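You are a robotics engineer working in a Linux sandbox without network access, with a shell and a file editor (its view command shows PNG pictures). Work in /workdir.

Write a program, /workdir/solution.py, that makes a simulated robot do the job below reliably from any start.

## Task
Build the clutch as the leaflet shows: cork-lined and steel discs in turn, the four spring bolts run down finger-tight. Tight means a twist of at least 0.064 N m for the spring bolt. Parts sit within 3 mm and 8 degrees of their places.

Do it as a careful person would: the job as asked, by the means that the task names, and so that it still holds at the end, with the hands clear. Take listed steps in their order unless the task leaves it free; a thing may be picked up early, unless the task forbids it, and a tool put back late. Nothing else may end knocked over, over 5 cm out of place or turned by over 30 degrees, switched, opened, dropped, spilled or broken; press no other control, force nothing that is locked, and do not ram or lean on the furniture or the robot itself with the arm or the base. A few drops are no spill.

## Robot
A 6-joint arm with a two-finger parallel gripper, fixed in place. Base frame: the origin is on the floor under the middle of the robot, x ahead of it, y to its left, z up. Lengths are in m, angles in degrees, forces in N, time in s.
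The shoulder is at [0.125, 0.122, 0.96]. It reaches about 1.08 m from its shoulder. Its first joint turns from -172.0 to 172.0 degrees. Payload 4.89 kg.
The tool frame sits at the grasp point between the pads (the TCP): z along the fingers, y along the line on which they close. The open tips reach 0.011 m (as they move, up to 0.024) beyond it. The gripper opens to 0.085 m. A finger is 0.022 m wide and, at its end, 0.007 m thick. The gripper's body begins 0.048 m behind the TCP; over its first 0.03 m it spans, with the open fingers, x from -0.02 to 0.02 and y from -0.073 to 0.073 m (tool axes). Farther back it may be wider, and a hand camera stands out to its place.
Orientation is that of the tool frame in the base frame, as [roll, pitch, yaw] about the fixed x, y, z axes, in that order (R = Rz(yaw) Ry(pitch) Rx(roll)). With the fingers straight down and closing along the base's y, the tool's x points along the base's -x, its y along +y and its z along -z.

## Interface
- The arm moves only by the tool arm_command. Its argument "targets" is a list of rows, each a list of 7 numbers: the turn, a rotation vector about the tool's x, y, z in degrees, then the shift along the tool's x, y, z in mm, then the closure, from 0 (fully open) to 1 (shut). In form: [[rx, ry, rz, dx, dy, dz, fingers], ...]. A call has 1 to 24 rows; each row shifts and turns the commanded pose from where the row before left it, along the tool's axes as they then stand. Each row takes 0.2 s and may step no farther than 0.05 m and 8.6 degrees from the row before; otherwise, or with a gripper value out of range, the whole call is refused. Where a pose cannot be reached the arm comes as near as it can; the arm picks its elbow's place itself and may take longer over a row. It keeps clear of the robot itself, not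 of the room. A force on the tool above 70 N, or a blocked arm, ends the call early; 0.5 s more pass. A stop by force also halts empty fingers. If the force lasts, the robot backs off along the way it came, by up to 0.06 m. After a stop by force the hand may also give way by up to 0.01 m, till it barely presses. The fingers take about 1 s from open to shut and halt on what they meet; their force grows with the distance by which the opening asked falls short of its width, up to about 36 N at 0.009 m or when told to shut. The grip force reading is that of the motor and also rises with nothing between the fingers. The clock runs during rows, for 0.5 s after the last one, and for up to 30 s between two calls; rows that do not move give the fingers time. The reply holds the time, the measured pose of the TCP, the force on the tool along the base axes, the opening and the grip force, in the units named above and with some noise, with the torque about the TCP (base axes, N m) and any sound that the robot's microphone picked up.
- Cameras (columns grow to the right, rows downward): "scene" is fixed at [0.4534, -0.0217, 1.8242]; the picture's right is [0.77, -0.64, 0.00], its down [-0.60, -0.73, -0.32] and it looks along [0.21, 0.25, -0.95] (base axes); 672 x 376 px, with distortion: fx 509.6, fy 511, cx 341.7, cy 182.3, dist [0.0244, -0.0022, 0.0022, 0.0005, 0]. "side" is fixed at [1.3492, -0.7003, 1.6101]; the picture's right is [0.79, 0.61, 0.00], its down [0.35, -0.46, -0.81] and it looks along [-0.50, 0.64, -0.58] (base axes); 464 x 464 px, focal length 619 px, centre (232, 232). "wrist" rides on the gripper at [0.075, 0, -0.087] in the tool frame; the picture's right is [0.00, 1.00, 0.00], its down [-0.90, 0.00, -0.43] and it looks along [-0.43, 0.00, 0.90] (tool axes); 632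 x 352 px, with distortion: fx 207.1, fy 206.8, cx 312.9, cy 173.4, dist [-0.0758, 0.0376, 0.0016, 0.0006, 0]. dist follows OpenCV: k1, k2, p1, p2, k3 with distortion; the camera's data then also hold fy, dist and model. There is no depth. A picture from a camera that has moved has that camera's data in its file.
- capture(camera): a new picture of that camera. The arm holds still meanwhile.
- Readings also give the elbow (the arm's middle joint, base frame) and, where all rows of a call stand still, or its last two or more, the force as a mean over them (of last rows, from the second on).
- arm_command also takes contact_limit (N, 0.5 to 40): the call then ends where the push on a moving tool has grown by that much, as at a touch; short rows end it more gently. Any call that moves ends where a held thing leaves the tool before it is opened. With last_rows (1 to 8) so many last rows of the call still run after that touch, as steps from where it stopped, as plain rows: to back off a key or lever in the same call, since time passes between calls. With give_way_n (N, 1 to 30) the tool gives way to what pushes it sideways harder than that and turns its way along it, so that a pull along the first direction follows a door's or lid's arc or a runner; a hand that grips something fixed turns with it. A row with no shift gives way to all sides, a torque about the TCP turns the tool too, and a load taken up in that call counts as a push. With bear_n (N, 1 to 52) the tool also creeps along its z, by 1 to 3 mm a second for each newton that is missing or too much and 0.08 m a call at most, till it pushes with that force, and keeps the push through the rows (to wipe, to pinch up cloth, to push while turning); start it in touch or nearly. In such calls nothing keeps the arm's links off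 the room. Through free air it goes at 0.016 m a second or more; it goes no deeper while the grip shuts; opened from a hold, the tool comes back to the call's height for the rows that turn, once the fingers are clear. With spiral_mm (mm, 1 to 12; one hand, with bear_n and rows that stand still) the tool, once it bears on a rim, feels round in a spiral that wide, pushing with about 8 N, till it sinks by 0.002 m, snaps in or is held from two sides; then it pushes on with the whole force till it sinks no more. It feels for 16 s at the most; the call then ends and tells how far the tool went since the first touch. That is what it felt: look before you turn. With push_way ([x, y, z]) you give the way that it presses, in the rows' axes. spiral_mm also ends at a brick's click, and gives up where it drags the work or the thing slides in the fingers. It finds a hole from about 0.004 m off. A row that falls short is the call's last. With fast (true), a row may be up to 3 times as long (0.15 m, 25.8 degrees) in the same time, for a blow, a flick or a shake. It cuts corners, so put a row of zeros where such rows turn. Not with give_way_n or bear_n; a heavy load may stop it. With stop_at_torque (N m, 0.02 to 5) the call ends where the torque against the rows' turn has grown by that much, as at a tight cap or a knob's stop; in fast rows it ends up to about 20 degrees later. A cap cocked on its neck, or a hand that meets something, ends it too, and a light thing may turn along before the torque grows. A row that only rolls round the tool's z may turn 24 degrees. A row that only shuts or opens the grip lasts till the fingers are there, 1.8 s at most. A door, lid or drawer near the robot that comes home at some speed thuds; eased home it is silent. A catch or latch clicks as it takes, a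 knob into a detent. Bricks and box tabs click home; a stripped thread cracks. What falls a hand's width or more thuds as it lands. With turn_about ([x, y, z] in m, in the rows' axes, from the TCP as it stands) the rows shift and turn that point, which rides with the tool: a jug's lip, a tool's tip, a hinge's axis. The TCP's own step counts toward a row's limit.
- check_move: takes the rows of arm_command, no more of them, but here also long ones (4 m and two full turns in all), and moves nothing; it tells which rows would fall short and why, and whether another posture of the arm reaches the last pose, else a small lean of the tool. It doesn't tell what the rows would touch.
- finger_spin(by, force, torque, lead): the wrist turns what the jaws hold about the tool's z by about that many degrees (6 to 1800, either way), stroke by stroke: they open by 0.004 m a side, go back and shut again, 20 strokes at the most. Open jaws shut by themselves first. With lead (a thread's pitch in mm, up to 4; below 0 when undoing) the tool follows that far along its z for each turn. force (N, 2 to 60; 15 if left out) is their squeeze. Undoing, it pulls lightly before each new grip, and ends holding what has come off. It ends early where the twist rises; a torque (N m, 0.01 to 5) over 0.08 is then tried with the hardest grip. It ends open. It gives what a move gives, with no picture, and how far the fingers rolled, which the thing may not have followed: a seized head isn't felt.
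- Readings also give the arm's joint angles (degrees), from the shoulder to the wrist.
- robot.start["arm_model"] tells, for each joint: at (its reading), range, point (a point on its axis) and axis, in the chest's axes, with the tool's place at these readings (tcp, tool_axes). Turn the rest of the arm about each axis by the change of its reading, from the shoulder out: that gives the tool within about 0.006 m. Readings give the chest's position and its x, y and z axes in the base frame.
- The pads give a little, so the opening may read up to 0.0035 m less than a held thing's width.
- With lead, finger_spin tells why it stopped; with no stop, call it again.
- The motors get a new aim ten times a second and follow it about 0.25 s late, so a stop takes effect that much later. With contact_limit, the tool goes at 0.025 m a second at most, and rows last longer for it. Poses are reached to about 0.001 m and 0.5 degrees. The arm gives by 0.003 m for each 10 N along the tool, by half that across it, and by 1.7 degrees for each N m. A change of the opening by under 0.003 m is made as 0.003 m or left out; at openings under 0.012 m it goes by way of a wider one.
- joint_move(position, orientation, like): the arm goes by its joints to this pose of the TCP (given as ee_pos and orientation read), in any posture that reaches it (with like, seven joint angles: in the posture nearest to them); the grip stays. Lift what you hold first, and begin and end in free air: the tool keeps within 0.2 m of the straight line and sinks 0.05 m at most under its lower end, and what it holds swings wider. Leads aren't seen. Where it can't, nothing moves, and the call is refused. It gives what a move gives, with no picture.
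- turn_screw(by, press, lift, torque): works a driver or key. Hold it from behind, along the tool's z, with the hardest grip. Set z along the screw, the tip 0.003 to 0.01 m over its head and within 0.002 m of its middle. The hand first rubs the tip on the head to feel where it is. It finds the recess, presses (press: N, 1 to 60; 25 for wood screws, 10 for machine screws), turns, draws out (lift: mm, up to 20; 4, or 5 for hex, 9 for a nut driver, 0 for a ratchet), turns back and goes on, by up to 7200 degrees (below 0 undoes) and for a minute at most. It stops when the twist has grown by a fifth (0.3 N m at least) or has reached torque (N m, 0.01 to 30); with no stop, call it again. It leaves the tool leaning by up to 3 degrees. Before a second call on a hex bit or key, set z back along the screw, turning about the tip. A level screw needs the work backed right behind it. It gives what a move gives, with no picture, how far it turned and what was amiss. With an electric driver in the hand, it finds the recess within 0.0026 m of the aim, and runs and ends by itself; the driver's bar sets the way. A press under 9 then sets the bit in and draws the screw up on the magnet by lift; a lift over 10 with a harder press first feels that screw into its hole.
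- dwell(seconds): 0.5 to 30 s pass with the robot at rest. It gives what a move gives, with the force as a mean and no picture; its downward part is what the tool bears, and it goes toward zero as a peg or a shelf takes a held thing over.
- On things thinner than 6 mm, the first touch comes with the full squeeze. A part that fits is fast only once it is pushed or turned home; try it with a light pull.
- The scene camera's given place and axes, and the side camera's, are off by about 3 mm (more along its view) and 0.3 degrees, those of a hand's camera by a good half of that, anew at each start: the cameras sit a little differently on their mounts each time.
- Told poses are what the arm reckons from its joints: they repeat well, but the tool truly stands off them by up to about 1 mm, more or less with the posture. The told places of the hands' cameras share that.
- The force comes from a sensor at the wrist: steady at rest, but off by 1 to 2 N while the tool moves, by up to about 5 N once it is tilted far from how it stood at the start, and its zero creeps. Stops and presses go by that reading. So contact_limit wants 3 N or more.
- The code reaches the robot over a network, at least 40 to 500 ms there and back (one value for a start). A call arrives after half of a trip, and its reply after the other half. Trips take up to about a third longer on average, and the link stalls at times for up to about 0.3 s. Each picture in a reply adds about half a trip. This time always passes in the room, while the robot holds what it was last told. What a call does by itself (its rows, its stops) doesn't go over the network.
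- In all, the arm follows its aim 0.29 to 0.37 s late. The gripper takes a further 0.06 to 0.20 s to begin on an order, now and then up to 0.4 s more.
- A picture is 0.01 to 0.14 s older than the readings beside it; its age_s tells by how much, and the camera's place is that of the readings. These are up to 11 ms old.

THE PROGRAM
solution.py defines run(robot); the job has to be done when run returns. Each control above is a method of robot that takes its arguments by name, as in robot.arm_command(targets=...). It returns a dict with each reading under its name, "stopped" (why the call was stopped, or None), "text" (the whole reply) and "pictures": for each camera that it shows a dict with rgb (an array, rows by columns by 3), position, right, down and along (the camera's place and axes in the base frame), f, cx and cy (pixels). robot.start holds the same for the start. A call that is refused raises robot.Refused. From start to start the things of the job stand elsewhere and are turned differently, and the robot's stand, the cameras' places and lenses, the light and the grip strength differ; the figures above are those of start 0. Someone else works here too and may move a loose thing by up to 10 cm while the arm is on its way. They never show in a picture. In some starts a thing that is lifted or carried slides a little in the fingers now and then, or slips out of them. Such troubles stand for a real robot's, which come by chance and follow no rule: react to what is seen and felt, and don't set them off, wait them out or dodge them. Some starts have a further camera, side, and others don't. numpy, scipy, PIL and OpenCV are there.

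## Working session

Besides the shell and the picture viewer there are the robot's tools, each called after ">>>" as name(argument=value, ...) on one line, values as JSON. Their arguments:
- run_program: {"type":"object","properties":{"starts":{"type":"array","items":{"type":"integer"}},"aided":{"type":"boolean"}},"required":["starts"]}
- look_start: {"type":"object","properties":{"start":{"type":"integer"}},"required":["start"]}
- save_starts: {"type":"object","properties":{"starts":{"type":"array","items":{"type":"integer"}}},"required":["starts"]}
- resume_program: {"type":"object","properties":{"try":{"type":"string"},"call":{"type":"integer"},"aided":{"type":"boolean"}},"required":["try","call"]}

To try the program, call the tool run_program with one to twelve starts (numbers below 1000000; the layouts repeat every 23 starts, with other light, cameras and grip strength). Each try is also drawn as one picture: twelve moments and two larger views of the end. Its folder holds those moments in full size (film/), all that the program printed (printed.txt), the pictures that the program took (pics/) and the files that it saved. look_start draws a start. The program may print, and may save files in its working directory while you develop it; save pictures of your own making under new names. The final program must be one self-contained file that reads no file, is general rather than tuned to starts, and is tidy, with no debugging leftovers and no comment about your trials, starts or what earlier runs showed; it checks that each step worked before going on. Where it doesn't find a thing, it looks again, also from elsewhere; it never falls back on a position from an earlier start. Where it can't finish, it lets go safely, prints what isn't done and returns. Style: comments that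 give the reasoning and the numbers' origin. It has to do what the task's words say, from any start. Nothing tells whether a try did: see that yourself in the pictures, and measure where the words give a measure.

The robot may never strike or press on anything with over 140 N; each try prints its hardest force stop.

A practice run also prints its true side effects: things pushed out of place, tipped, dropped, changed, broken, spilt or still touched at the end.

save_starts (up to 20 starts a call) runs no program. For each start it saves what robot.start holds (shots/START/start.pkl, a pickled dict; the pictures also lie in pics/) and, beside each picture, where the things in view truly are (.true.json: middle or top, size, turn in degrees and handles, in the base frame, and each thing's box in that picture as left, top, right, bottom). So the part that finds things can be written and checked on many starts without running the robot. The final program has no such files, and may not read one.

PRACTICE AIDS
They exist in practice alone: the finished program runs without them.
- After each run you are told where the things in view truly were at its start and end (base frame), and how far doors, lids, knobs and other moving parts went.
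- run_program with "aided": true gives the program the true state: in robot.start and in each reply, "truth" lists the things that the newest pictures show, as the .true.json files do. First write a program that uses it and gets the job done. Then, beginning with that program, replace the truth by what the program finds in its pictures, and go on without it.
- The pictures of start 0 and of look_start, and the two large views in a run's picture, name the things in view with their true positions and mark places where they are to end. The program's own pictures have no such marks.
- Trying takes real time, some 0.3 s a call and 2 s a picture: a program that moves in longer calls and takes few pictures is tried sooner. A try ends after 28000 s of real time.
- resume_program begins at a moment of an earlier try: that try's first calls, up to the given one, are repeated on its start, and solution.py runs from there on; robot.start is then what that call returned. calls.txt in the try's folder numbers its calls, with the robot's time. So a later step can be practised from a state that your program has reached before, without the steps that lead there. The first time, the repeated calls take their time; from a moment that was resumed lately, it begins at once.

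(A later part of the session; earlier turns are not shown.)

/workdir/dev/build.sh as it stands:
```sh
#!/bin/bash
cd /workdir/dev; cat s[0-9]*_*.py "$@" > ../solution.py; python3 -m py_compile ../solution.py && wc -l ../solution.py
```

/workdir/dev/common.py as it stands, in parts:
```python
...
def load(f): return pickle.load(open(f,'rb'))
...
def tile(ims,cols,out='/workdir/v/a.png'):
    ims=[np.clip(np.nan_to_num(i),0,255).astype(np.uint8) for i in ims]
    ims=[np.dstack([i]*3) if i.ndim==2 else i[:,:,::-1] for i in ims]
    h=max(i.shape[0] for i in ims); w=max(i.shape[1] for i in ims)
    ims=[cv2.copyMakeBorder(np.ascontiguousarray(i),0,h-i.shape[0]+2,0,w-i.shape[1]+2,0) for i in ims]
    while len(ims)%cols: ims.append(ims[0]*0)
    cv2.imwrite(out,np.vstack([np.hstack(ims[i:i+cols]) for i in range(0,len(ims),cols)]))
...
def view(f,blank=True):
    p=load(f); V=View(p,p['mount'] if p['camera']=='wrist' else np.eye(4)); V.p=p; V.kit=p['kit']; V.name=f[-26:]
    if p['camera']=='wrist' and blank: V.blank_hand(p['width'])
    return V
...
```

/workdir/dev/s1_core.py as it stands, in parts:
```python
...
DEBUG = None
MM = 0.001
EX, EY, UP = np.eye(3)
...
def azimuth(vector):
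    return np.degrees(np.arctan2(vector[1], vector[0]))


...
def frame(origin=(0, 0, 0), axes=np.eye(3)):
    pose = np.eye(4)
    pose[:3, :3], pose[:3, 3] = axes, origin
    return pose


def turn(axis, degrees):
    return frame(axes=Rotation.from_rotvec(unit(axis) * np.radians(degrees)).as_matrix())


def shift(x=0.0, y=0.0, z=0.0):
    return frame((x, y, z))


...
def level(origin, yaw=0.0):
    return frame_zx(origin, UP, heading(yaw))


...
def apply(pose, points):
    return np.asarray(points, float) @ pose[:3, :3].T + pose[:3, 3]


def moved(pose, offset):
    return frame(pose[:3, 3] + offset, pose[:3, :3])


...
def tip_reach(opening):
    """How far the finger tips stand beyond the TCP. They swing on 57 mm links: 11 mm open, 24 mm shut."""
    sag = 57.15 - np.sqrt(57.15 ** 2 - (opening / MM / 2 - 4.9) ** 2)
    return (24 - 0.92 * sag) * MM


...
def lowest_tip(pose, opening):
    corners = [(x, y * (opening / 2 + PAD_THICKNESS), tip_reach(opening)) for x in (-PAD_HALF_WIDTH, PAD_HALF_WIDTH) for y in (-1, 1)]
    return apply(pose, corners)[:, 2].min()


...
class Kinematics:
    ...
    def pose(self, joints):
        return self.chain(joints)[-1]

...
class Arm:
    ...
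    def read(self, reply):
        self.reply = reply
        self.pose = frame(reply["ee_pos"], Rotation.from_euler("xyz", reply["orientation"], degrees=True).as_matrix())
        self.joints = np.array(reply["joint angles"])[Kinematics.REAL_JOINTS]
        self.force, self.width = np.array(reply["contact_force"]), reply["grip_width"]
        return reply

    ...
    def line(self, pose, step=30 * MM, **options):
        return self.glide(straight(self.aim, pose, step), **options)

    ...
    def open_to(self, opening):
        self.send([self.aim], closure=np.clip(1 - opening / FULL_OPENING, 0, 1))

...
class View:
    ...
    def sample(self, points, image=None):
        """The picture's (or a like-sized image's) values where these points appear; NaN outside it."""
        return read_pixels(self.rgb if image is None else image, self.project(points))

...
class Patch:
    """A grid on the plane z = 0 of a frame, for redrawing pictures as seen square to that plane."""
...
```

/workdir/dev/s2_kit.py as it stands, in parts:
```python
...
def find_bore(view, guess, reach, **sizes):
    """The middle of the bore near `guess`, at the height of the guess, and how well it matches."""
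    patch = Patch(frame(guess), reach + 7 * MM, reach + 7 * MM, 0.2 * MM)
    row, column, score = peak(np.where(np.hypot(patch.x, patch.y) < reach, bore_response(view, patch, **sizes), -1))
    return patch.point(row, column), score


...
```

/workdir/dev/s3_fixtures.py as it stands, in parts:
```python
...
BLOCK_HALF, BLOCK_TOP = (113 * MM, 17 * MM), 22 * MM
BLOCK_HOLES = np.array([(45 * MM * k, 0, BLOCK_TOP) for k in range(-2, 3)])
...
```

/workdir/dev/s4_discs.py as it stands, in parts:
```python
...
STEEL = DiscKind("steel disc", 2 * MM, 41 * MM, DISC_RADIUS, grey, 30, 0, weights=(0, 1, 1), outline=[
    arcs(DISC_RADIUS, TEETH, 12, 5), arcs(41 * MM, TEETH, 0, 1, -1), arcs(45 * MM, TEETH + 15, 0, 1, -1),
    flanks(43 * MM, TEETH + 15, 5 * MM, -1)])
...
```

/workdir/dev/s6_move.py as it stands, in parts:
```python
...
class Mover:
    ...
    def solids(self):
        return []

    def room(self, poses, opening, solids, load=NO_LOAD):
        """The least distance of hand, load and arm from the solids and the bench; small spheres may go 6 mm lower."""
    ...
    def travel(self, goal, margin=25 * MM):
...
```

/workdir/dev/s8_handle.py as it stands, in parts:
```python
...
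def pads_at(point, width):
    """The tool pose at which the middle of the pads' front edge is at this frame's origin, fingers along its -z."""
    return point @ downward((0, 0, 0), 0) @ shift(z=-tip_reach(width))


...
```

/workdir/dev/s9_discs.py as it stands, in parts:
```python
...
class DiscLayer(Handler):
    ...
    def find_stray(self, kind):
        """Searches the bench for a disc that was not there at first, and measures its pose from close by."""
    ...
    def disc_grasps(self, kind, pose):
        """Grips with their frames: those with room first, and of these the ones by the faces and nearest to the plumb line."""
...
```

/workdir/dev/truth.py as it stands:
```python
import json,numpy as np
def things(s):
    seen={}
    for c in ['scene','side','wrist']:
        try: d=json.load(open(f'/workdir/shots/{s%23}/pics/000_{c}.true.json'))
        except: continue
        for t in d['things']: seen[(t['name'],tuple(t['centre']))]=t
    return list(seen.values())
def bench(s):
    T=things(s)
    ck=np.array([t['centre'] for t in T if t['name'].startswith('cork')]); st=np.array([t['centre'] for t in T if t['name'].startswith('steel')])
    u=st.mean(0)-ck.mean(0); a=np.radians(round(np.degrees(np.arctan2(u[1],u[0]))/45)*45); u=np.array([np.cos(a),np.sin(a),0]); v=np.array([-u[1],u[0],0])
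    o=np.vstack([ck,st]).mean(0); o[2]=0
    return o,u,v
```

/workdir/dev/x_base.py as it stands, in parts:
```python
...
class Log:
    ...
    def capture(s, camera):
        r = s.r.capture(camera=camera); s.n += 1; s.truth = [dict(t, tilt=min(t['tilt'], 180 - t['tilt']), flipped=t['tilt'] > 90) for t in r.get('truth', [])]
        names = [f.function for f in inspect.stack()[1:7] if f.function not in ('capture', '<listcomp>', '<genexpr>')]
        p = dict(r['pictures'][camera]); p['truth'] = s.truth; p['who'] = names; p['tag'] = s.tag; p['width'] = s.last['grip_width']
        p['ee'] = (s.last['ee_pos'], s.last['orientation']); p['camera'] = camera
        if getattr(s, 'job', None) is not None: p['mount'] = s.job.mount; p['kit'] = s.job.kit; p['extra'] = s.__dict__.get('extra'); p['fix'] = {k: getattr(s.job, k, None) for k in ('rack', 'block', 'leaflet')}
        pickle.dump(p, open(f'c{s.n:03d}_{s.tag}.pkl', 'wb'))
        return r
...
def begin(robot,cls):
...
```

```bash
cd /workdir/runs; cat 029*/out.txt | cut -c1-200; tail -5 029*/calls.log | sed -E 's/joint angles.*//; s/wrist_torque: \[[^]]*\];//' | cut -c1-300
```

```text
stray [0.57 0.56 0.56 0.56 0.37 0.19]
 close 0.39 [-137.2 -155.     2. ] 0
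bear [-0.9 -0.3  5.4] [ 0.2 -0.8  0.9]
take False -1.0 0.0 [ 0.1 -0.8  0.8]
202.1  arm_command {'contact_limit': 4} rows 7 | time: 202.1; ee_pos: [0.4823, 0.3213, 0.7739]; orientation: [179.9, -0.1, -57.6]; contact_force: [-0.3, 0.3, 0.9];  grip_width: 0.0264; grip_force: 0.1; 
203.3  arm_command {} rows 1 | time: 203.3; ee_pos: [0.4824, 0.3213, 0.7738]; orientation: [-180.0, -0.1, -57.6]; contact_force: [-0.9, -0.3, 5.4];  grip_width: 0.0264; grip_force: 0.0; 
205.0  arm_command {} rows 1 | time: 205.0; ee_pos: [0.4821, 0.3211, 0.7758]; orientation: [-179.9, 0.0, -57.6]; contact_force: [-2.7, -0.9, 12.8]; mean force: [-2.03, -0.66, 11.09];  grip_width: 0.0; grip_force: 29.9; 
207.4  arm_command {} rows 1 | time: 207.4; ee_pos: [0.4821, 0.3212, 0.7759]; orientation: [-180.0, 0.0, -57.6]; contact_force: [0.2, 0.2, -0.1]; mean force: [0.01, 0.28, 0.25];  grip_width: 0.026; grip_force: 0.1; 
209.4  arm_command {} rows 5 | time: 209.4; ee_pos: [0.4815, 0.3213, 0.8084]; orientation: [179.6, -0.2, -57.2]; contact_force: [0.1, 0.5, -0.1];  grip_width: 0.026; grip_force: 0.0; 
```

```bash
cd /workdir/dev; cat > x_t.py <<'E'

def run(robot):
    global DEBUG
    out=open('out.txt','w',buffering=1); DEBUG=lambda *a: print(*a,file=out)
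    L,m,a,first=begin(robot,DiscLayer); kind=STEEL
    P=m.find_stray(kind)
    def tru():
        m.capture(); t=[t for t in L.truth if t['name']==kind.name and t['tilt']<40]
        return t[0] if t else None
    T0=tru(); off=P[:3,3]-T0['centre']; yaw0=T0['yaw']
    grip,disc=m.disc_grasps(kind,P)[0]
    for target in (16.5,16,15.5,15,14,13):
        t=tru(); D=moved(frame(axes=turn(UP,t['yaw']-yaw0)[:3,:3]@disc[:3,:3]),np.array(t['centre'])+off); tool=D@grip.tool
        a.open_to(grip.opening); m.travel(tool@shift(z=-.02)); a.line(tool@shift(z=.004),step=4*MM,contact_limit=4); a.line(a.aim@shift(z=2*MM))
        z0=a.pose[2,3]; a.open_to(target*MM); r=a.reply
        DEBUG(target,'closed',a.width,r['grip_force'],a.force,round((a.pose[2,3]-z0)*1000,1))
        up=moved(a.aim,.012*UP); st=a.line(up,step=3*MM); t=tru()
        DEBUG('  lifted',st,a.width,a.reply['grip_force'],t['centre'][2],t['tilt'])
        a.line(moved(a.aim,-.009*UP),step=3*MM); a.open_to(grip.opening); a.line(moved(a.aim,.04*UP))
E
./build.sh x_base.py x_t.py
```

```text
1772 ../solution.py
```

>>> resume_program(try="024_start13", call=64, aided=true)

```text
start 13: the program ran to its end; ended at 289 s after 94 calls; force stops 0; side effects: none; picture: runs/030_start13/film.png
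truly, at the start (base frame, m): cork-lined disc middle [0.357, 0.569, 0.819], turned 45.0 degrees; steel disc middle [0.463, 0.463, 0.818], turned 135.0 degrees; cork-lined disc middle [0.378, 0.548, 0.819], turned 45.0 degrees; steel disc middle [0.484, 0.442, 0.818], turned 135.0 degrees; cork-lined disc middle [0.4, 0.527, 0.819], turned 45.0 degrees; steel disc middle [0.506, 0.421, 0.818], turned 135.0 degrees; cork-lined disc middle [0.421, 0.506, 0.819], turned 45.0 degrees; steel disc middle [0.527, 0.4, 0.818], turned -45.0 degrees; cork-lined disc middle [0.442, 0.484, 0.819], turned 45.0 degrees; push piece middle [0.928, -0.003, 0.765], turned 116.0 degrees; release bearing middle [0.51, 0.261, 0.754], turned 15.0 degrees; pressure plate middle [0.81, 0.226, 0.76], turned -101.0 degrees; clutch spring middle [0.571, 0.119, 0.763], turned 128.0 degrees; clutch spring middle [0.532, 0.342, 0.763], turned -160.0 degrees; clutch spring middle [0.553, 0.224, 0.763], turned -50.0 degrees; clutch spring middle [0.762, 0.03, 0.763], turned -124.0 degrees
truly, at the end (base frame, m): cork-lined disc middle [0.357, 0.569, 0.819], turned 45.0 degrees; steel disc middle [0.463, 0.463, 0.818], turned 135.0 degrees; cork-lined disc middle [0.378, 0.548, 0.819], turned 45.0 degrees; steel disc middle [0.484, 0.442, 0.818], turned 135.0 degrees; cork-lined disc middle [0.4, 0.527, 0.819], turned 45.0 degrees; steel disc middle [0.506, 0.421, 0.818], turned 135.0 degrees; cork-lined disc middle [0.421, 0.506, 0.819], turned 45.0 degrees; steel disc middle [0.435, 0.292, 0.751], turned 3.0 degrees; cork-lined disc middle [0.442, 0.484, 0.819], turned 45.0 degrees; push piece middle [0.928, -0.003, 0.765], turned 116.0 degrees; release bearing middle [0.492, 0.216, 0.754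], turned 15.0 degrees; pressure plate middle [0.81, 0.226, 0.76], turned -101.0 degrees; clutch spring middle [0.571, 0.119, 0.763], turned 128.0 degrees; clutch spring middle [0.532, 0.342, 0.763], turned -160.0 degrees; clutch spring middle [0.553, 0.224, 0.763], turned -50.0 degrees; clutch spring middle [0.762, 0.03, 0.763], turned -124.0 degrees
```

```bash
cd /workdir/runs; cat 030*/out.txt | cut -c1-200
```

```text
stray [0.57 0.53 0.57 0.53 0.56 0.17]
 close 0.39 [-137.1 -154.9    2.3] 0
16.5 closed 0.0168 1.2 [-1.1 -0.2  6.8] 0.4
  lifted None 0.0168 0.0 0.751 0
16 closed 0.0164 0.1 [-0.7 -0.1  6.4] 0.4
  lifted None 0.0168 0.1 0.751 0
15.5 closed 0.016 0.2 [-1.5  0.   6.6] 0.5
  lifted None 0.016 0.1 0.751 0
15 closed 0.0152 0.4 [-1.9  1.4 10.4] 1.9
  lifted None 0.0148 0.1 0.751 0
14 closed 0.0104 1.7 [ 0.2 -0.8 10.3] 1.9
  lifted None 0.014 0.0 0.751 0
13 closed 0.0128 0.2 [-0.8  0.1 10.3] 2.6
  lifted None 0.0128 0.0 0.751 0
```

```bash
cd /workdir/dev; cat > x_t.py <<'E'

def run(robot):
    global DEBUG
    out=open('out.txt','w',buffering=1); DEBUG=lambda *a: print(*a,file=out)
    L,m,a,first=begin(robot,DiscLayer); kind=STEEL
    P=m.find_stray(kind)
    def tru():
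        m.capture(); t=[t for t in L.truth if t['name']==kind.name and t['tilt']<40]
        return t[0] if t else None
    T0=tru(); off=P[:3,3]-T0['centre']; yaw0=T0['yaw']
    grip,disc=m.disc_grasps(kind,P)[0]
    for pitch,press,target in ((0,9,15),(0,9,14),(0,9,0),(0,-.5,15),(30,1,15),(30,1,14),(30,1,0),(50,1,15),(50,1,14),(50,3,0)):
        t=tru(); D=moved(frame(axes=turn(UP,t['yaw']-yaw0)[:3,:3]@disc[:3,:3]),np.array(t['centre'])+off); tool=D@grip.tool
        if pitch:
            opts=[tool@shift(z=tip_reach(.016))@turn(EY,s*pitch)@shift(x=s*.011*sg,z=-tip_reach(.016)) for s in (1,-1) for sg in (1,-1)]
            opts=[o for o in opts if abs(lowest_tip(o,.016)-lowest_tip(tool,.016))<1*MM and m.room([o],.03,m.solids())>-.004]
            DEBUG('opts',len(opts))
            if not opts: continue
            tool=max(opts,key=lambda o:o[2,0])
        a.open_to(grip.opening); m.travel(moved(tool,.02*UP)); a.line(moved(tool,-.006*UP),step=4*MM,contact_limit=4); a.line(moved(a.aim,-press*MM*UP))
        z0=a.pose[2,3]; f0=a.force; a.open_to(target*MM); r=a.reply
        DEBUG((pitch,press,target),'closed',a.width,r['grip_force'],f0,a.force,round((a.pose[2,3]-z0)*1000,1))
        m.capture(with_hand=True)
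        up=moved(a.aim,(.012+press*MM)*UP); st=a.line(up,step=3*MM); t=tru()
        DEBUG('  lifted',st,a.width,a.reply['grip_force'],t['centre'][2],t['tilt'])
        a.line(moved(a.aim,-.009*UP),step=3*MM); a.open_to(grip.opening); a.line(moved(a.aim,.04*UP))
E
./build.sh x_base.py x_t.py
```

```text
1779 ../solution.py
```

>>> resume_program(try="024_start13", call=64, aided=true)

```text
start 13: the program ran to its end; ended at 313 s after 115 calls; force stops 0; side effects: none; picture: runs/031_start13/film.png
truly, at the start (base frame, m): cork-lined disc middle [0.357, 0.569, 0.819], turned 45.0 degrees; steel disc middle [0.463, 0.463, 0.818], turned 135.0 degrees; cork-lined disc middle [0.378, 0.548, 0.819], turned 45.0 degrees; steel disc middle [0.484, 0.442, 0.818], turned 135.0 degrees; cork-lined disc middle [0.4, 0.527, 0.819], turned 45.0 degrees; steel disc middle [0.506, 0.421, 0.818], turned 135.0 degrees; cork-lined disc middle [0.421, 0.506, 0.819], turned 45.0 degrees; steel disc middle [0.527, 0.4, 0.818], turned -45.0 degrees; cork-lined disc middle [0.442, 0.484, 0.819], turned 45.0 degrees; push piece middle [0.928, -0.003, 0.765], turned 116.0 degrees; release bearing middle [0.51, 0.261, 0.754], turned 15.0 degrees; pressure plate middle [0.81, 0.226, 0.76], turned -101.0 degrees; clutch spring middle [0.571, 0.119, 0.763], turned 128.0 degrees; clutch spring middle [0.532, 0.342, 0.763], turned -160.0 degrees; clutch spring middle [0.553, 0.224, 0.763], turned -50.0 degrees; clutch spring middle [0.762, 0.03, 0.763], turned -124.0 degrees
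truly, at the end (base frame, m): cork-lined disc middle [0.357, 0.569, 0.819], turned 45.0 degrees; steel disc middle [0.463, 0.463, 0.818], turned 135.0 degrees; cork-lined disc middle [0.378, 0.548, 0.819], turned 45.0 degrees; steel disc middle [0.484, 0.442, 0.818], turned 135.0 degrees; cork-lined disc middle [0.4, 0.527, 0.819], turned 45.0 degrees; steel disc middle [0.506, 0.421, 0.818], turned 135.0 degrees; cork-lined disc middle [0.421, 0.506, 0.819], turned 45.0 degrees; steel disc middle [0.449, 0.296, 0.751], turned 11.0 degrees; cork-lined disc middle [0.442, 0.484, 0.819], turned 45.0 degrees; push piece middle [0.928, -0.003, 0.765], turned 116.0 degrees; release bearing middle [0.492, 0.216, 0.754], turned 15.0 degrees; pressure plate middle [0.81, 0.226, 0.76], turned -101.0 degrees; clutch spring middle [0.571, 0.119, 0.763], turned 128.0 degrees; clutch spring middle [0.532, 0.342, 0.763], turned -160.0 degrees; clutch spring middle [0.553, 0.224, 0.763], turned -50.0 degrees; clutch spring middle [0.762, 0.03, 0.763], turned -124.0 degrees
```

```bash
cd /workdir/runs; cat 031*/out.txt | cut -c1-200
```

```text
stray [0.57 0.56 0.53 0.56 0.49 0.16]
 close 0.38 [-137.3 -155.     1.9] 0
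(0, 9, 15) closed 0.0124 3.5 [-1.5 -1.5 22.3] [-4.7 -1.7 26.5] 2.1
  lifted stopped in row 7: the held thing left the tool; the commanded pose is now the measured one 0.0152 0.0 0.751 0
(0, 9, 14) closed 0.0116 3.5 [-4.   1.8 22.8] [-3.8 -2.1 27.7] 2.2
  lifted stopped in row 7: the held thing left the tool; the commanded pose is now the measured one 0.0136 0.1 0.751 0
(0, 9, 0) closed 0.0 29.9 [-4.3 -1.1 22.8] [-4.  -2.4 27.2] 2.1
  lifted stopped in row 7: the held thing left the tool; the commanded pose is now the measured one 0.0 28.7 0.751 0
(0, -0.5, 15) closed 0.0148 0.4 [-0.3  0.4  0.2] [0.  0.8 2.9] 1.4
  lifted None 0.0148 0.0 0.751 0
opts 1
(30, 1, 15) closed 0.016 3.9 [-1.5  1.7  3.7] [-0.6  2.1  1. ] 0.4
  lifted None 0.0148 0.0 0.751 0
opts 1
(30, 1, 14) closed 0.016 17.4 [-1.   1.6  3.7] [-1.8  1.7  7.1] 0.4
  lifted stopped in row 4: the held thing left the tool; the commanded pose is now the measured one 0.0136 0.1 0.751 0
opts 1
(30, 1, 0) closed 0.016 39.9 [-0.7  1.7  3.9] [-1.5  1.1  7.2] 0.5
  lifted None 0.0156 40.0 0.763 1
opts 0
opts 0
opts 0
```

```bash
cd /workdir/dev; sed -i 's/for pitch,press,target in .*:$/for pitch,press,target in [(p,q,0) for p,q in ((30,1),(30,0),(30,3),(20,1),(20,0),(20,3),(12,1),(12,0),(25,1),(25,2),(35,1),(35,0))]:/; s/>-.004\]/>-.008]/' x_t.py; sed -i "s/^        DEBUG('  lifted'/        a.line(moved(a.aim,.05*UP)); a.line(a.aim@turn(EX,15)); a.line(a.aim@turn(EX,-15)); a.line(moved(a.aim,-.05*UP)); t=tru()\n        DEBUG('  lifted'/" x_t.py; ./build.sh x_base.py x_t.py
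```

```text
1780 ../solution.py
```

>>> resume_program(try="024_start13", call=64, aided=true)

```text
start 13: the program ran to its end; ended at 310 s after 120 calls; force stops 0; side effects: none; picture: runs/032_start13/film.png
truly, at the start (base frame, m): cork-lined disc middle [0.357, 0.569, 0.819], turned 45.0 degrees; steel disc middle [0.463, 0.463, 0.818], turned 135.0 degrees; cork-lined disc middle [0.378, 0.548, 0.819], turned 45.0 degrees; steel disc middle [0.484, 0.442, 0.818], turned 135.0 degrees; cork-lined disc middle [0.4, 0.527, 0.819], turned 45.0 degrees; steel disc middle [0.506, 0.421, 0.818], turned 135.0 degrees; cork-lined disc middle [0.421, 0.506, 0.819], turned 45.0 degrees; steel disc middle [0.527, 0.4, 0.818], turned -45.0 degrees; cork-lined disc middle [0.442, 0.484, 0.819], turned 45.0 degrees; push piece middle [0.928, -0.003, 0.765], turned 116.0 degrees; release bearing middle [0.51, 0.261, 0.754], turned 15.0 degrees; pressure plate middle [0.81, 0.226, 0.76], turned -101.0 degrees; clutch spring middle [0.571, 0.119, 0.763], turned 128.0 degrees; clutch spring middle [0.532, 0.342, 0.763], turned -160.0 degrees; clutch spring middle [0.553, 0.224, 0.763], turned -50.0 degrees; clutch spring middle [0.762, 0.03, 0.763], turned -124.0 degrees
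truly, at the end (base frame, m): cork-lined disc middle [0.357, 0.569, 0.819], turned 45.0 degrees; steel disc middle [0.463, 0.463, 0.818], turned 135.0 degrees; cork-lined disc middle [0.378, 0.548, 0.819], turned 45.0 degrees; steel disc middle [0.484, 0.442, 0.818], turned 135.0 degrees; cork-lined disc middle [0.4, 0.527, 0.819], turned 45.0 degrees; steel disc middle [0.506, 0.421, 0.818], turned 135.0 degrees; cork-lined disc middle [0.421, 0.506, 0.819], turned 45.0 degrees; steel disc middle [0.458, 0.302, 0.751], turned 18.0 degrees; cork-lined disc middle [0.442, 0.484, 0.819], turned 45.0 degrees; push piece middle [0.928, -0.003, 0.765], turned 116.0 degrees; release bearing middle [0.492, 0.216, 0.754], turned 15.0 degrees; pressure plate middle [0.81, 0.226, 0.76], turned -101.0 degrees; clutch spring middle [0.571, 0.119, 0.763], turned 128.0 degrees; clutch spring middle [0.532, 0.342, 0.763], turned -160.0 degrees; clutch spring middle [0.553, 0.224, 0.763], turned -50.0 degrees; clutch spring middle [0.762, 0.03, 0.763], turned -124.0 degrees
```

```bash
cd /workdir/runs; cat 032*/out.txt | grep -v opts | sed 's/; the commanded.*one//' | cut -c1-120
```

```text
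stray [0.57 0.55 0.52 0.5  0.52 0.51]
 close 0.39 [-137.  -155.     1.9] 0
(30, 1, 0) closed 0.0156 39.9 [-0.7  2.2  4.2] [-0.8  0.3  5.1] 0.9
  lifted stopped in row 4: the held thing left the tool 0.0 32.1 0.751 0
(30, 0, 0) closed 0.0 32.1 [-0.5  1.8  1.2] [-0.4  2.   1.5] 1.6
  lifted None 0.0 32.0 0.751 0
(30, 3, 0) closed 0.0156 39.9 [-2.2  2.3  8.9] [-2.   0.6 10.2] 0.7
  lifted None 0.0 30.1 0.751 0
(12, 1, 0) closed 0.0 31.8 [ 1.  -1.2  1.6] [ 0.1 -0.1 -0.4] -0.2
  lifted None 0.0 32.2 0.751 0
(12, 0, 0) closed 0.0 32.2 [ 3.  -3.3 -1.7] [-0.1 -0.2 -0.6] 1.0
  lifted None 0.0 32.2 0.751 0
```

```bash
cd /workdir/dev; python3 - <<'E'
s=open('x_t.py').read()
a=s.index("    for pitch,press"); 
s=s[:a]+'''    for pitch,press in ((45,1),(45,0),(45,3),(55,1),(55,0),(55,3),(38,1),(38,3),(45,1),(50,1),(60,1)):
        t=tru(); D0=moved(frame(axes=turn(UP,t['yaw']-yaw0)[:3,:3]@disc[:3,:3]),np.array(t['centre'])+off); opts=[]
        for ang in range(0,360,30):
          for roll in (90,270):
            o=pads_at(D0@turn(UP,ang)@level((-.0497,0,-.001),roll)@turn(EY,-pitch*np.sign(D0[2,2]))@shift(x=.011*0),.016) if D0[2,2]>0 else pads_at(D0@turn(EX,180)@turn(UP,ang)@level((-.0497,0,-.001),roll)@turn(EY,-pitch),.016)
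            o=o@shift(x=.011*np.sign(o[2,0])); o=moved(o,(m.bench-lowest_tip(o,.016))*UP)
            if o[2,0]>0: opts.append((m.room([moved(o,.003*UP),moved(o,.03*UP)],.026,m.solids()),o))
        room,tool=max(opts,key=lambda o:o[0]); DEBUG('opts',len(opts),room)
        if room<0: continue
        a.open_to(grip.opening); m.travel(moved(tool,.02*UP)); st=a.line(moved(tool,-.006*UP),step=4*MM,contact_limit=4); a.line(moved(a.aim,-press*MM*UP))
        z0=a.pose[2,3]; f0=a.force; a.open_to(0); r=a.reply
        DEBUG((pitch,press),'closed',round((z0-tool[2,3])*1000,1),a.width,r['grip_force'],f0,a.force,round((a.pose[2,3]-z0)*1000,1))
        up=moved(a.aim,(.012+press*MM)*UP); st=a.line(up,step=3*MM); w=a.width
        if w>.005: a.line(moved(a.aim,.02*UP)); a.line(a.aim@turn(EY,10)); a.line(a.aim@turn(EY,-10)); L.dwell(seconds=5); a.line(moved(a.aim,-.02*UP))
        t=tru()
        DEBUG('  lifted',w,a.width,a.reply['grip_force'],t['centre'][2],t['tilt'])
        a.line(moved(a.aim,-.009*UP),step=3*MM,contact_limit=4); a.open_to(grip.opening); a.line(moved(a.aim,.04*UP))
'''
open('x_t.py','w').write(s)
E
./build.sh x_base.py x_t.py
```

```text
1781 ../solution.py
```

>>> resume_program(try="024_start13", call=64, aided=true)

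```text
start 13: the program ran to its end; ended at 526 s after 209 calls; force stops 0; side effects: none; picture: runs/033_start13/film.png
truly, at the start (base frame, m): cork-lined disc middle [0.357, 0.569, 0.819], turned 45.0 degrees; steel disc middle [0.463, 0.463, 0.818], turned 135.0 degrees; cork-lined disc middle [0.378, 0.548, 0.819], turned 45.0 degrees; steel disc middle [0.484, 0.442, 0.818], turned 135.0 degrees; cork-lined disc middle [0.4, 0.527, 0.819], turned 45.0 degrees; steel disc middle [0.506, 0.421, 0.818], turned 135.0 degrees; cork-lined disc middle [0.421, 0.506, 0.819], turned 45.0 degrees; steel disc middle [0.527, 0.4, 0.818], turned -45.0 degrees; cork-lined disc middle [0.442, 0.484, 0.819], turned 45.0 degrees; push piece middle [0.928, -0.003, 0.765], turned 116.0 degrees; release bearing middle [0.51, 0.261, 0.754], turned 15.0 degrees; pressure plate middle [0.81, 0.226, 0.76], turned -101.0 degrees; clutch spring middle [0.571, 0.119, 0.763], turned 128.0 degrees; clutch spring middle [0.532, 0.342, 0.763], turned -160.0 degrees; clutch spring middle [0.553, 0.224, 0.763], turned -50.0 degrees; clutch spring middle [0.762, 0.03, 0.763], turned -124.0 degrees
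truly, at the end (base frame, m): cork-lined disc middle [0.357, 0.569, 0.819], turned 45.0 degrees; steel disc middle [0.463, 0.463, 0.818], turned 135.0 degrees; cork-lined disc middle [0.378, 0.548, 0.819], turned 45.0 degrees; steel disc middle [0.484, 0.442, 0.818], turned 135.0 degrees; cork-lined disc middle [0.4, 0.527, 0.819], turned 45.0 degrees; steel disc middle [0.506, 0.421, 0.818], turned 135.0 degrees; cork-lined disc middle [0.421, 0.506, 0.819], turned 45.0 degrees; steel disc middle [0.423, 0.298, 0.751], turned -8.0 degrees; cork-lined disc middle [0.442, 0.484, 0.819], turned 45.0 degrees; push piece middle [0.928, -0.003, 0.765], turned 116.0 degrees; release bearing middle [0.492, 0.216, 0.754], turned 15.0 degrees; pressure plate middle [0.81, 0.226, 0.76], turned -101.0 degrees; clutch spring middle [0.571, 0.119, 0.763], turned 128.0 degrees; clutch spring middle [0.532, 0.342, 0.763], turned -160.0 degrees; clutch spring middle [0.553, 0.224, 0.763], turned -50.0 degrees; clutch spring middle [0.762, 0.03, 0.763], turned -124.0 degrees
```

```bash
cd /workdir/runs; cat 033*/out.txt | sed 's/; the commanded.*one//' | cut -c1-120
```

```text
stray [0.57 0.56 0.56 0.54 0.19 0.56]
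 close 0.38 [-137.2 -155.1    2.2] 0
opts 24 0.010058346733346712
(45, 1) closed -0.2 0.016 40.1 [0.5 1.8 5.1] [-0.5  1.2  6.2] 0.3
  lifted 0.016 0.016 39.8 0.762 0
opts 24 0.010058346733346712
(45, 0) closed -0.0 0.016 39.9 [0.2 1.4 1.8] [0.5 0.9 2.7] 0.3
  lifted 0.016 0.016 39.7 0.763 0
opts 24 0.010058346733346712
(45, 3) closed -0.0 0.016 39.4 [ 0.5  1.4 11. ] [-1.5  1.8 10.8] 0.1
  lifted 0.016 0.016 39.5 0.762 1
opts 24 0.00993559095034613
(55, 1) closed -0.5 0.016 40.2 [ 1.3 -2.6  1.8] [ 2.2 -1.7  2.8] 0.4
  lifted 0.016 0.016 40.2 0.762 0
opts 24 0.00993559095034613
(55, 0) closed -0.2 0.016 39.7 [ 1.5 -2.1 -1.1] [ 1.5 -1.9 -0.6] 0.2
  lifted 0.016 0.016 39.9 0.763 0
opts 24 0.00993559095034613
(55, 3) closed -0.6 0.0156 39.5 [ 0.5 -3.7  8.2] [ 3.4 -0.7  7.8] 0.3
  lifted 0.0156 0.0156 39.5 0.763 0
opts 24 0.010067389683406147
(38, 1) closed -0.3 0.016 40.0 [-0.3  1.8  4.2] [0.7 0.5 5.6] 0.4
  lifted 0.016 0.0 32.3 0.751 0
opts 24 0.010067389683406147
(38, 3) closed -0.1 0.016 40.0 [-1.1  0.9  8.8] [-1.2  0.4 10.5] 0.2
  lifted 0.016 0.016 40.2 0.763 0
opts 24 0.010058346733346601
(45, 1) closed -0.2 0.016 39.9 [0.6 0.9 4.4] [0.2 0.9 5.3] 0.3
  lifted 0.016 0.016 40.0 0.762 1
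opts 24 0.010013325953881713
(50, 1) closed -0.4 0.016 40.3 [ 0.7 -2.3  2.6] [ 1.7 -1.3  1.6] -0.4
  lifted 0.016 0.016 39.5 0.763 0
opts 24 0.009816377456361103
(60, 1) closed -6.4 0.0164 39.3 [ 0.8 -2.1  2.3] [ 0.7 -2.   0. ] -0.9
  lifted 0.0164 0.0164 40.0 0.764 0
```

```bash
cd /workdir; grep finger_spin runs/021*/calls.log runs/022*/calls.log | sed -E 's/ee_pos.*chest axes[^;]*;//; s/^[^:]*://' | cut -c1-420 | head -5; grep -h "take" runs/020*/out.txt | cut -c1-90; cd dev; python3 - <<'E'
from common import *
ims=[]
for d in ('021_start14',):
    fs=[f for f in sorted(glob.glob(f'../runs/{d}/c*.pkl')) if 'stand' in load(f)['who'] and 'look' in load(f)['who']]
    V=view(fs[0]); B=V.p['fix']['block']; print(azimuth(B[:3,0])-azimuth(V.kit[:3,0]))
    P=Patch(B@shift(z=BLOCK_TOP),.115,.02,.25*MM); ims.append(V.sample(P.points))
    for h in BLOCK_HOLES: print([round(float(find_bore(V,apply(B,h),4*MM,radius=r*MM,rim=8*MM)[1]),2) for r in (2.5,3,3.5,4,4.5)])
tile(ims,1)
E
```

```text
484.3 bolt7 finger_spin {'by': 1800, 'torque': 0.1, 'lead': 0.8} rows 0 | time: 484.3;  stops so far: 1, the hardest at 70 N; fingers rolled: 1010.0; strokes: 7
544.7 bolt7 finger_spin {'by': 1800, 'torque': 0.1, 'lead': 0.8} rows 0 | time: 544.7;  stops so far: 1, the hardest at 70 N; fingers rolled: 900.0; strokes: 6
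578.6 bolt7 finger_spin {'by': 1800, 'torque': 0.1, 'lead': 0.8} rows 0 | time: 578.6;  stops so far: 1, the hardest at 70 N; fingers rolled: 228.0; strokes: 4; stopped: the twist at the wrist rose to the torque asked for
745.4 bolt8 finger_spin {'by': 1800, 'torque': 0.1, 'lead': 0.8} rows 0 | time: 745.4;  stops so far: 1, the hardest at 70 N; fingers rolled: 1020.0; strokes: 7
805.8 bolt8 finger_spin {'by': 1800, 'torque': 0.1, 'lead': 0.8} rows 0 | time: 805.8;  stops so far: 1, the hardest at 70 N; fingers rolled: 900.0; strokes: 6
take push piece there 0.45 None width 12.0 0.012 err [ 0.1  0.4 -0.1  1.7  0.   0. ]
take release bearing there 0.57 None width 24.0 0.0239 err [-0.  -0.2  0.6  1.7 -5.2 -1.7]
take pressure plate there 0.63 None width 31.0 0.0321 err [ 0.4 -0.3  0.4 -1.7 -1.7  1.7]
take spring there 0.6 None width 16.6 0.0168 err [-0.2  0.5  0.5  1.7  1.7 -3.5]
take spring there 0.64 None width 16.6 0.0168 err [-0.3  0.1 -0.  -5.2  1.7  1.7]
take spring there 0.6 None width 16.6 0.0168 err [-0.3 -0.3 -0.3  1.4 -1.7 -1.7]
take push piece there 0.39 None width 12.0 0.012 err [ 0.2  0.4 -0.6 -0.  -1.7 -1.7]
take release bearing there 0.54 None width 24.0 0.024 err [ 0.1 -0.1 -0.  -5.2  0.  -1.7]
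take pressure plate there 0.56 None width 31.0 0.032 err [ 0.1 -0.1 -0.9  0.2 -1.7  0.9]
take spring there 0.59 None width 16.6 0.0168 err [-0.1 -0.4 -0.  -1.7  0.  -1.7]
take spring there 0.58 None width 16.6 0.0168 err [-0.3 -0.2 -0.1  1.7  1.7  1.7]
take spring there 0.62 None width 16.6 0.0168 err [-0.1  0.1  0.7 -1.7 -5.2  5.2]
take spring there 0.6 None width 16.6 0.0168 err [ 0.2  0.3 -0.8  0.  -0.  -1.7]
take spring bolt there 0.39 None width 18.0 0.0188 err [-0.7 -0.4 -0.1 -1.7 -1.7  1. ]
take spring bolt there 0.4 None width 18.0 0.0188 err [ 0.5 -0.1 -0.2  0.  -1.7  2.1]
take spring bolt there 0.38 None width 18.0 0.0188 err [ 0.1  0.  -0.2 -0.  -1.7 -1.3]
take spring bolt there 0.36 None width 18.0 0.0188 err [-0.2  0.1 -0.   1.7 -3.5  0.4]
take spring bolt there 0.35 None width 18.0 0.0188 err [ 0.2 -0.2 -0.1 -0.  -1.7 -1.5]
90.0
[0.95, 0.96, 0.9, 0.8, 0.69]
[0.95, 0.96, 0.9, 0.8, 0.7]
[0.94, 0.91, 0.84, 0.74, 0.64]
[0.95, 0.96, 0.9, 0.81, 0.7]
[0.82, 0.9, 0.94, 0.93, 0.88]
```

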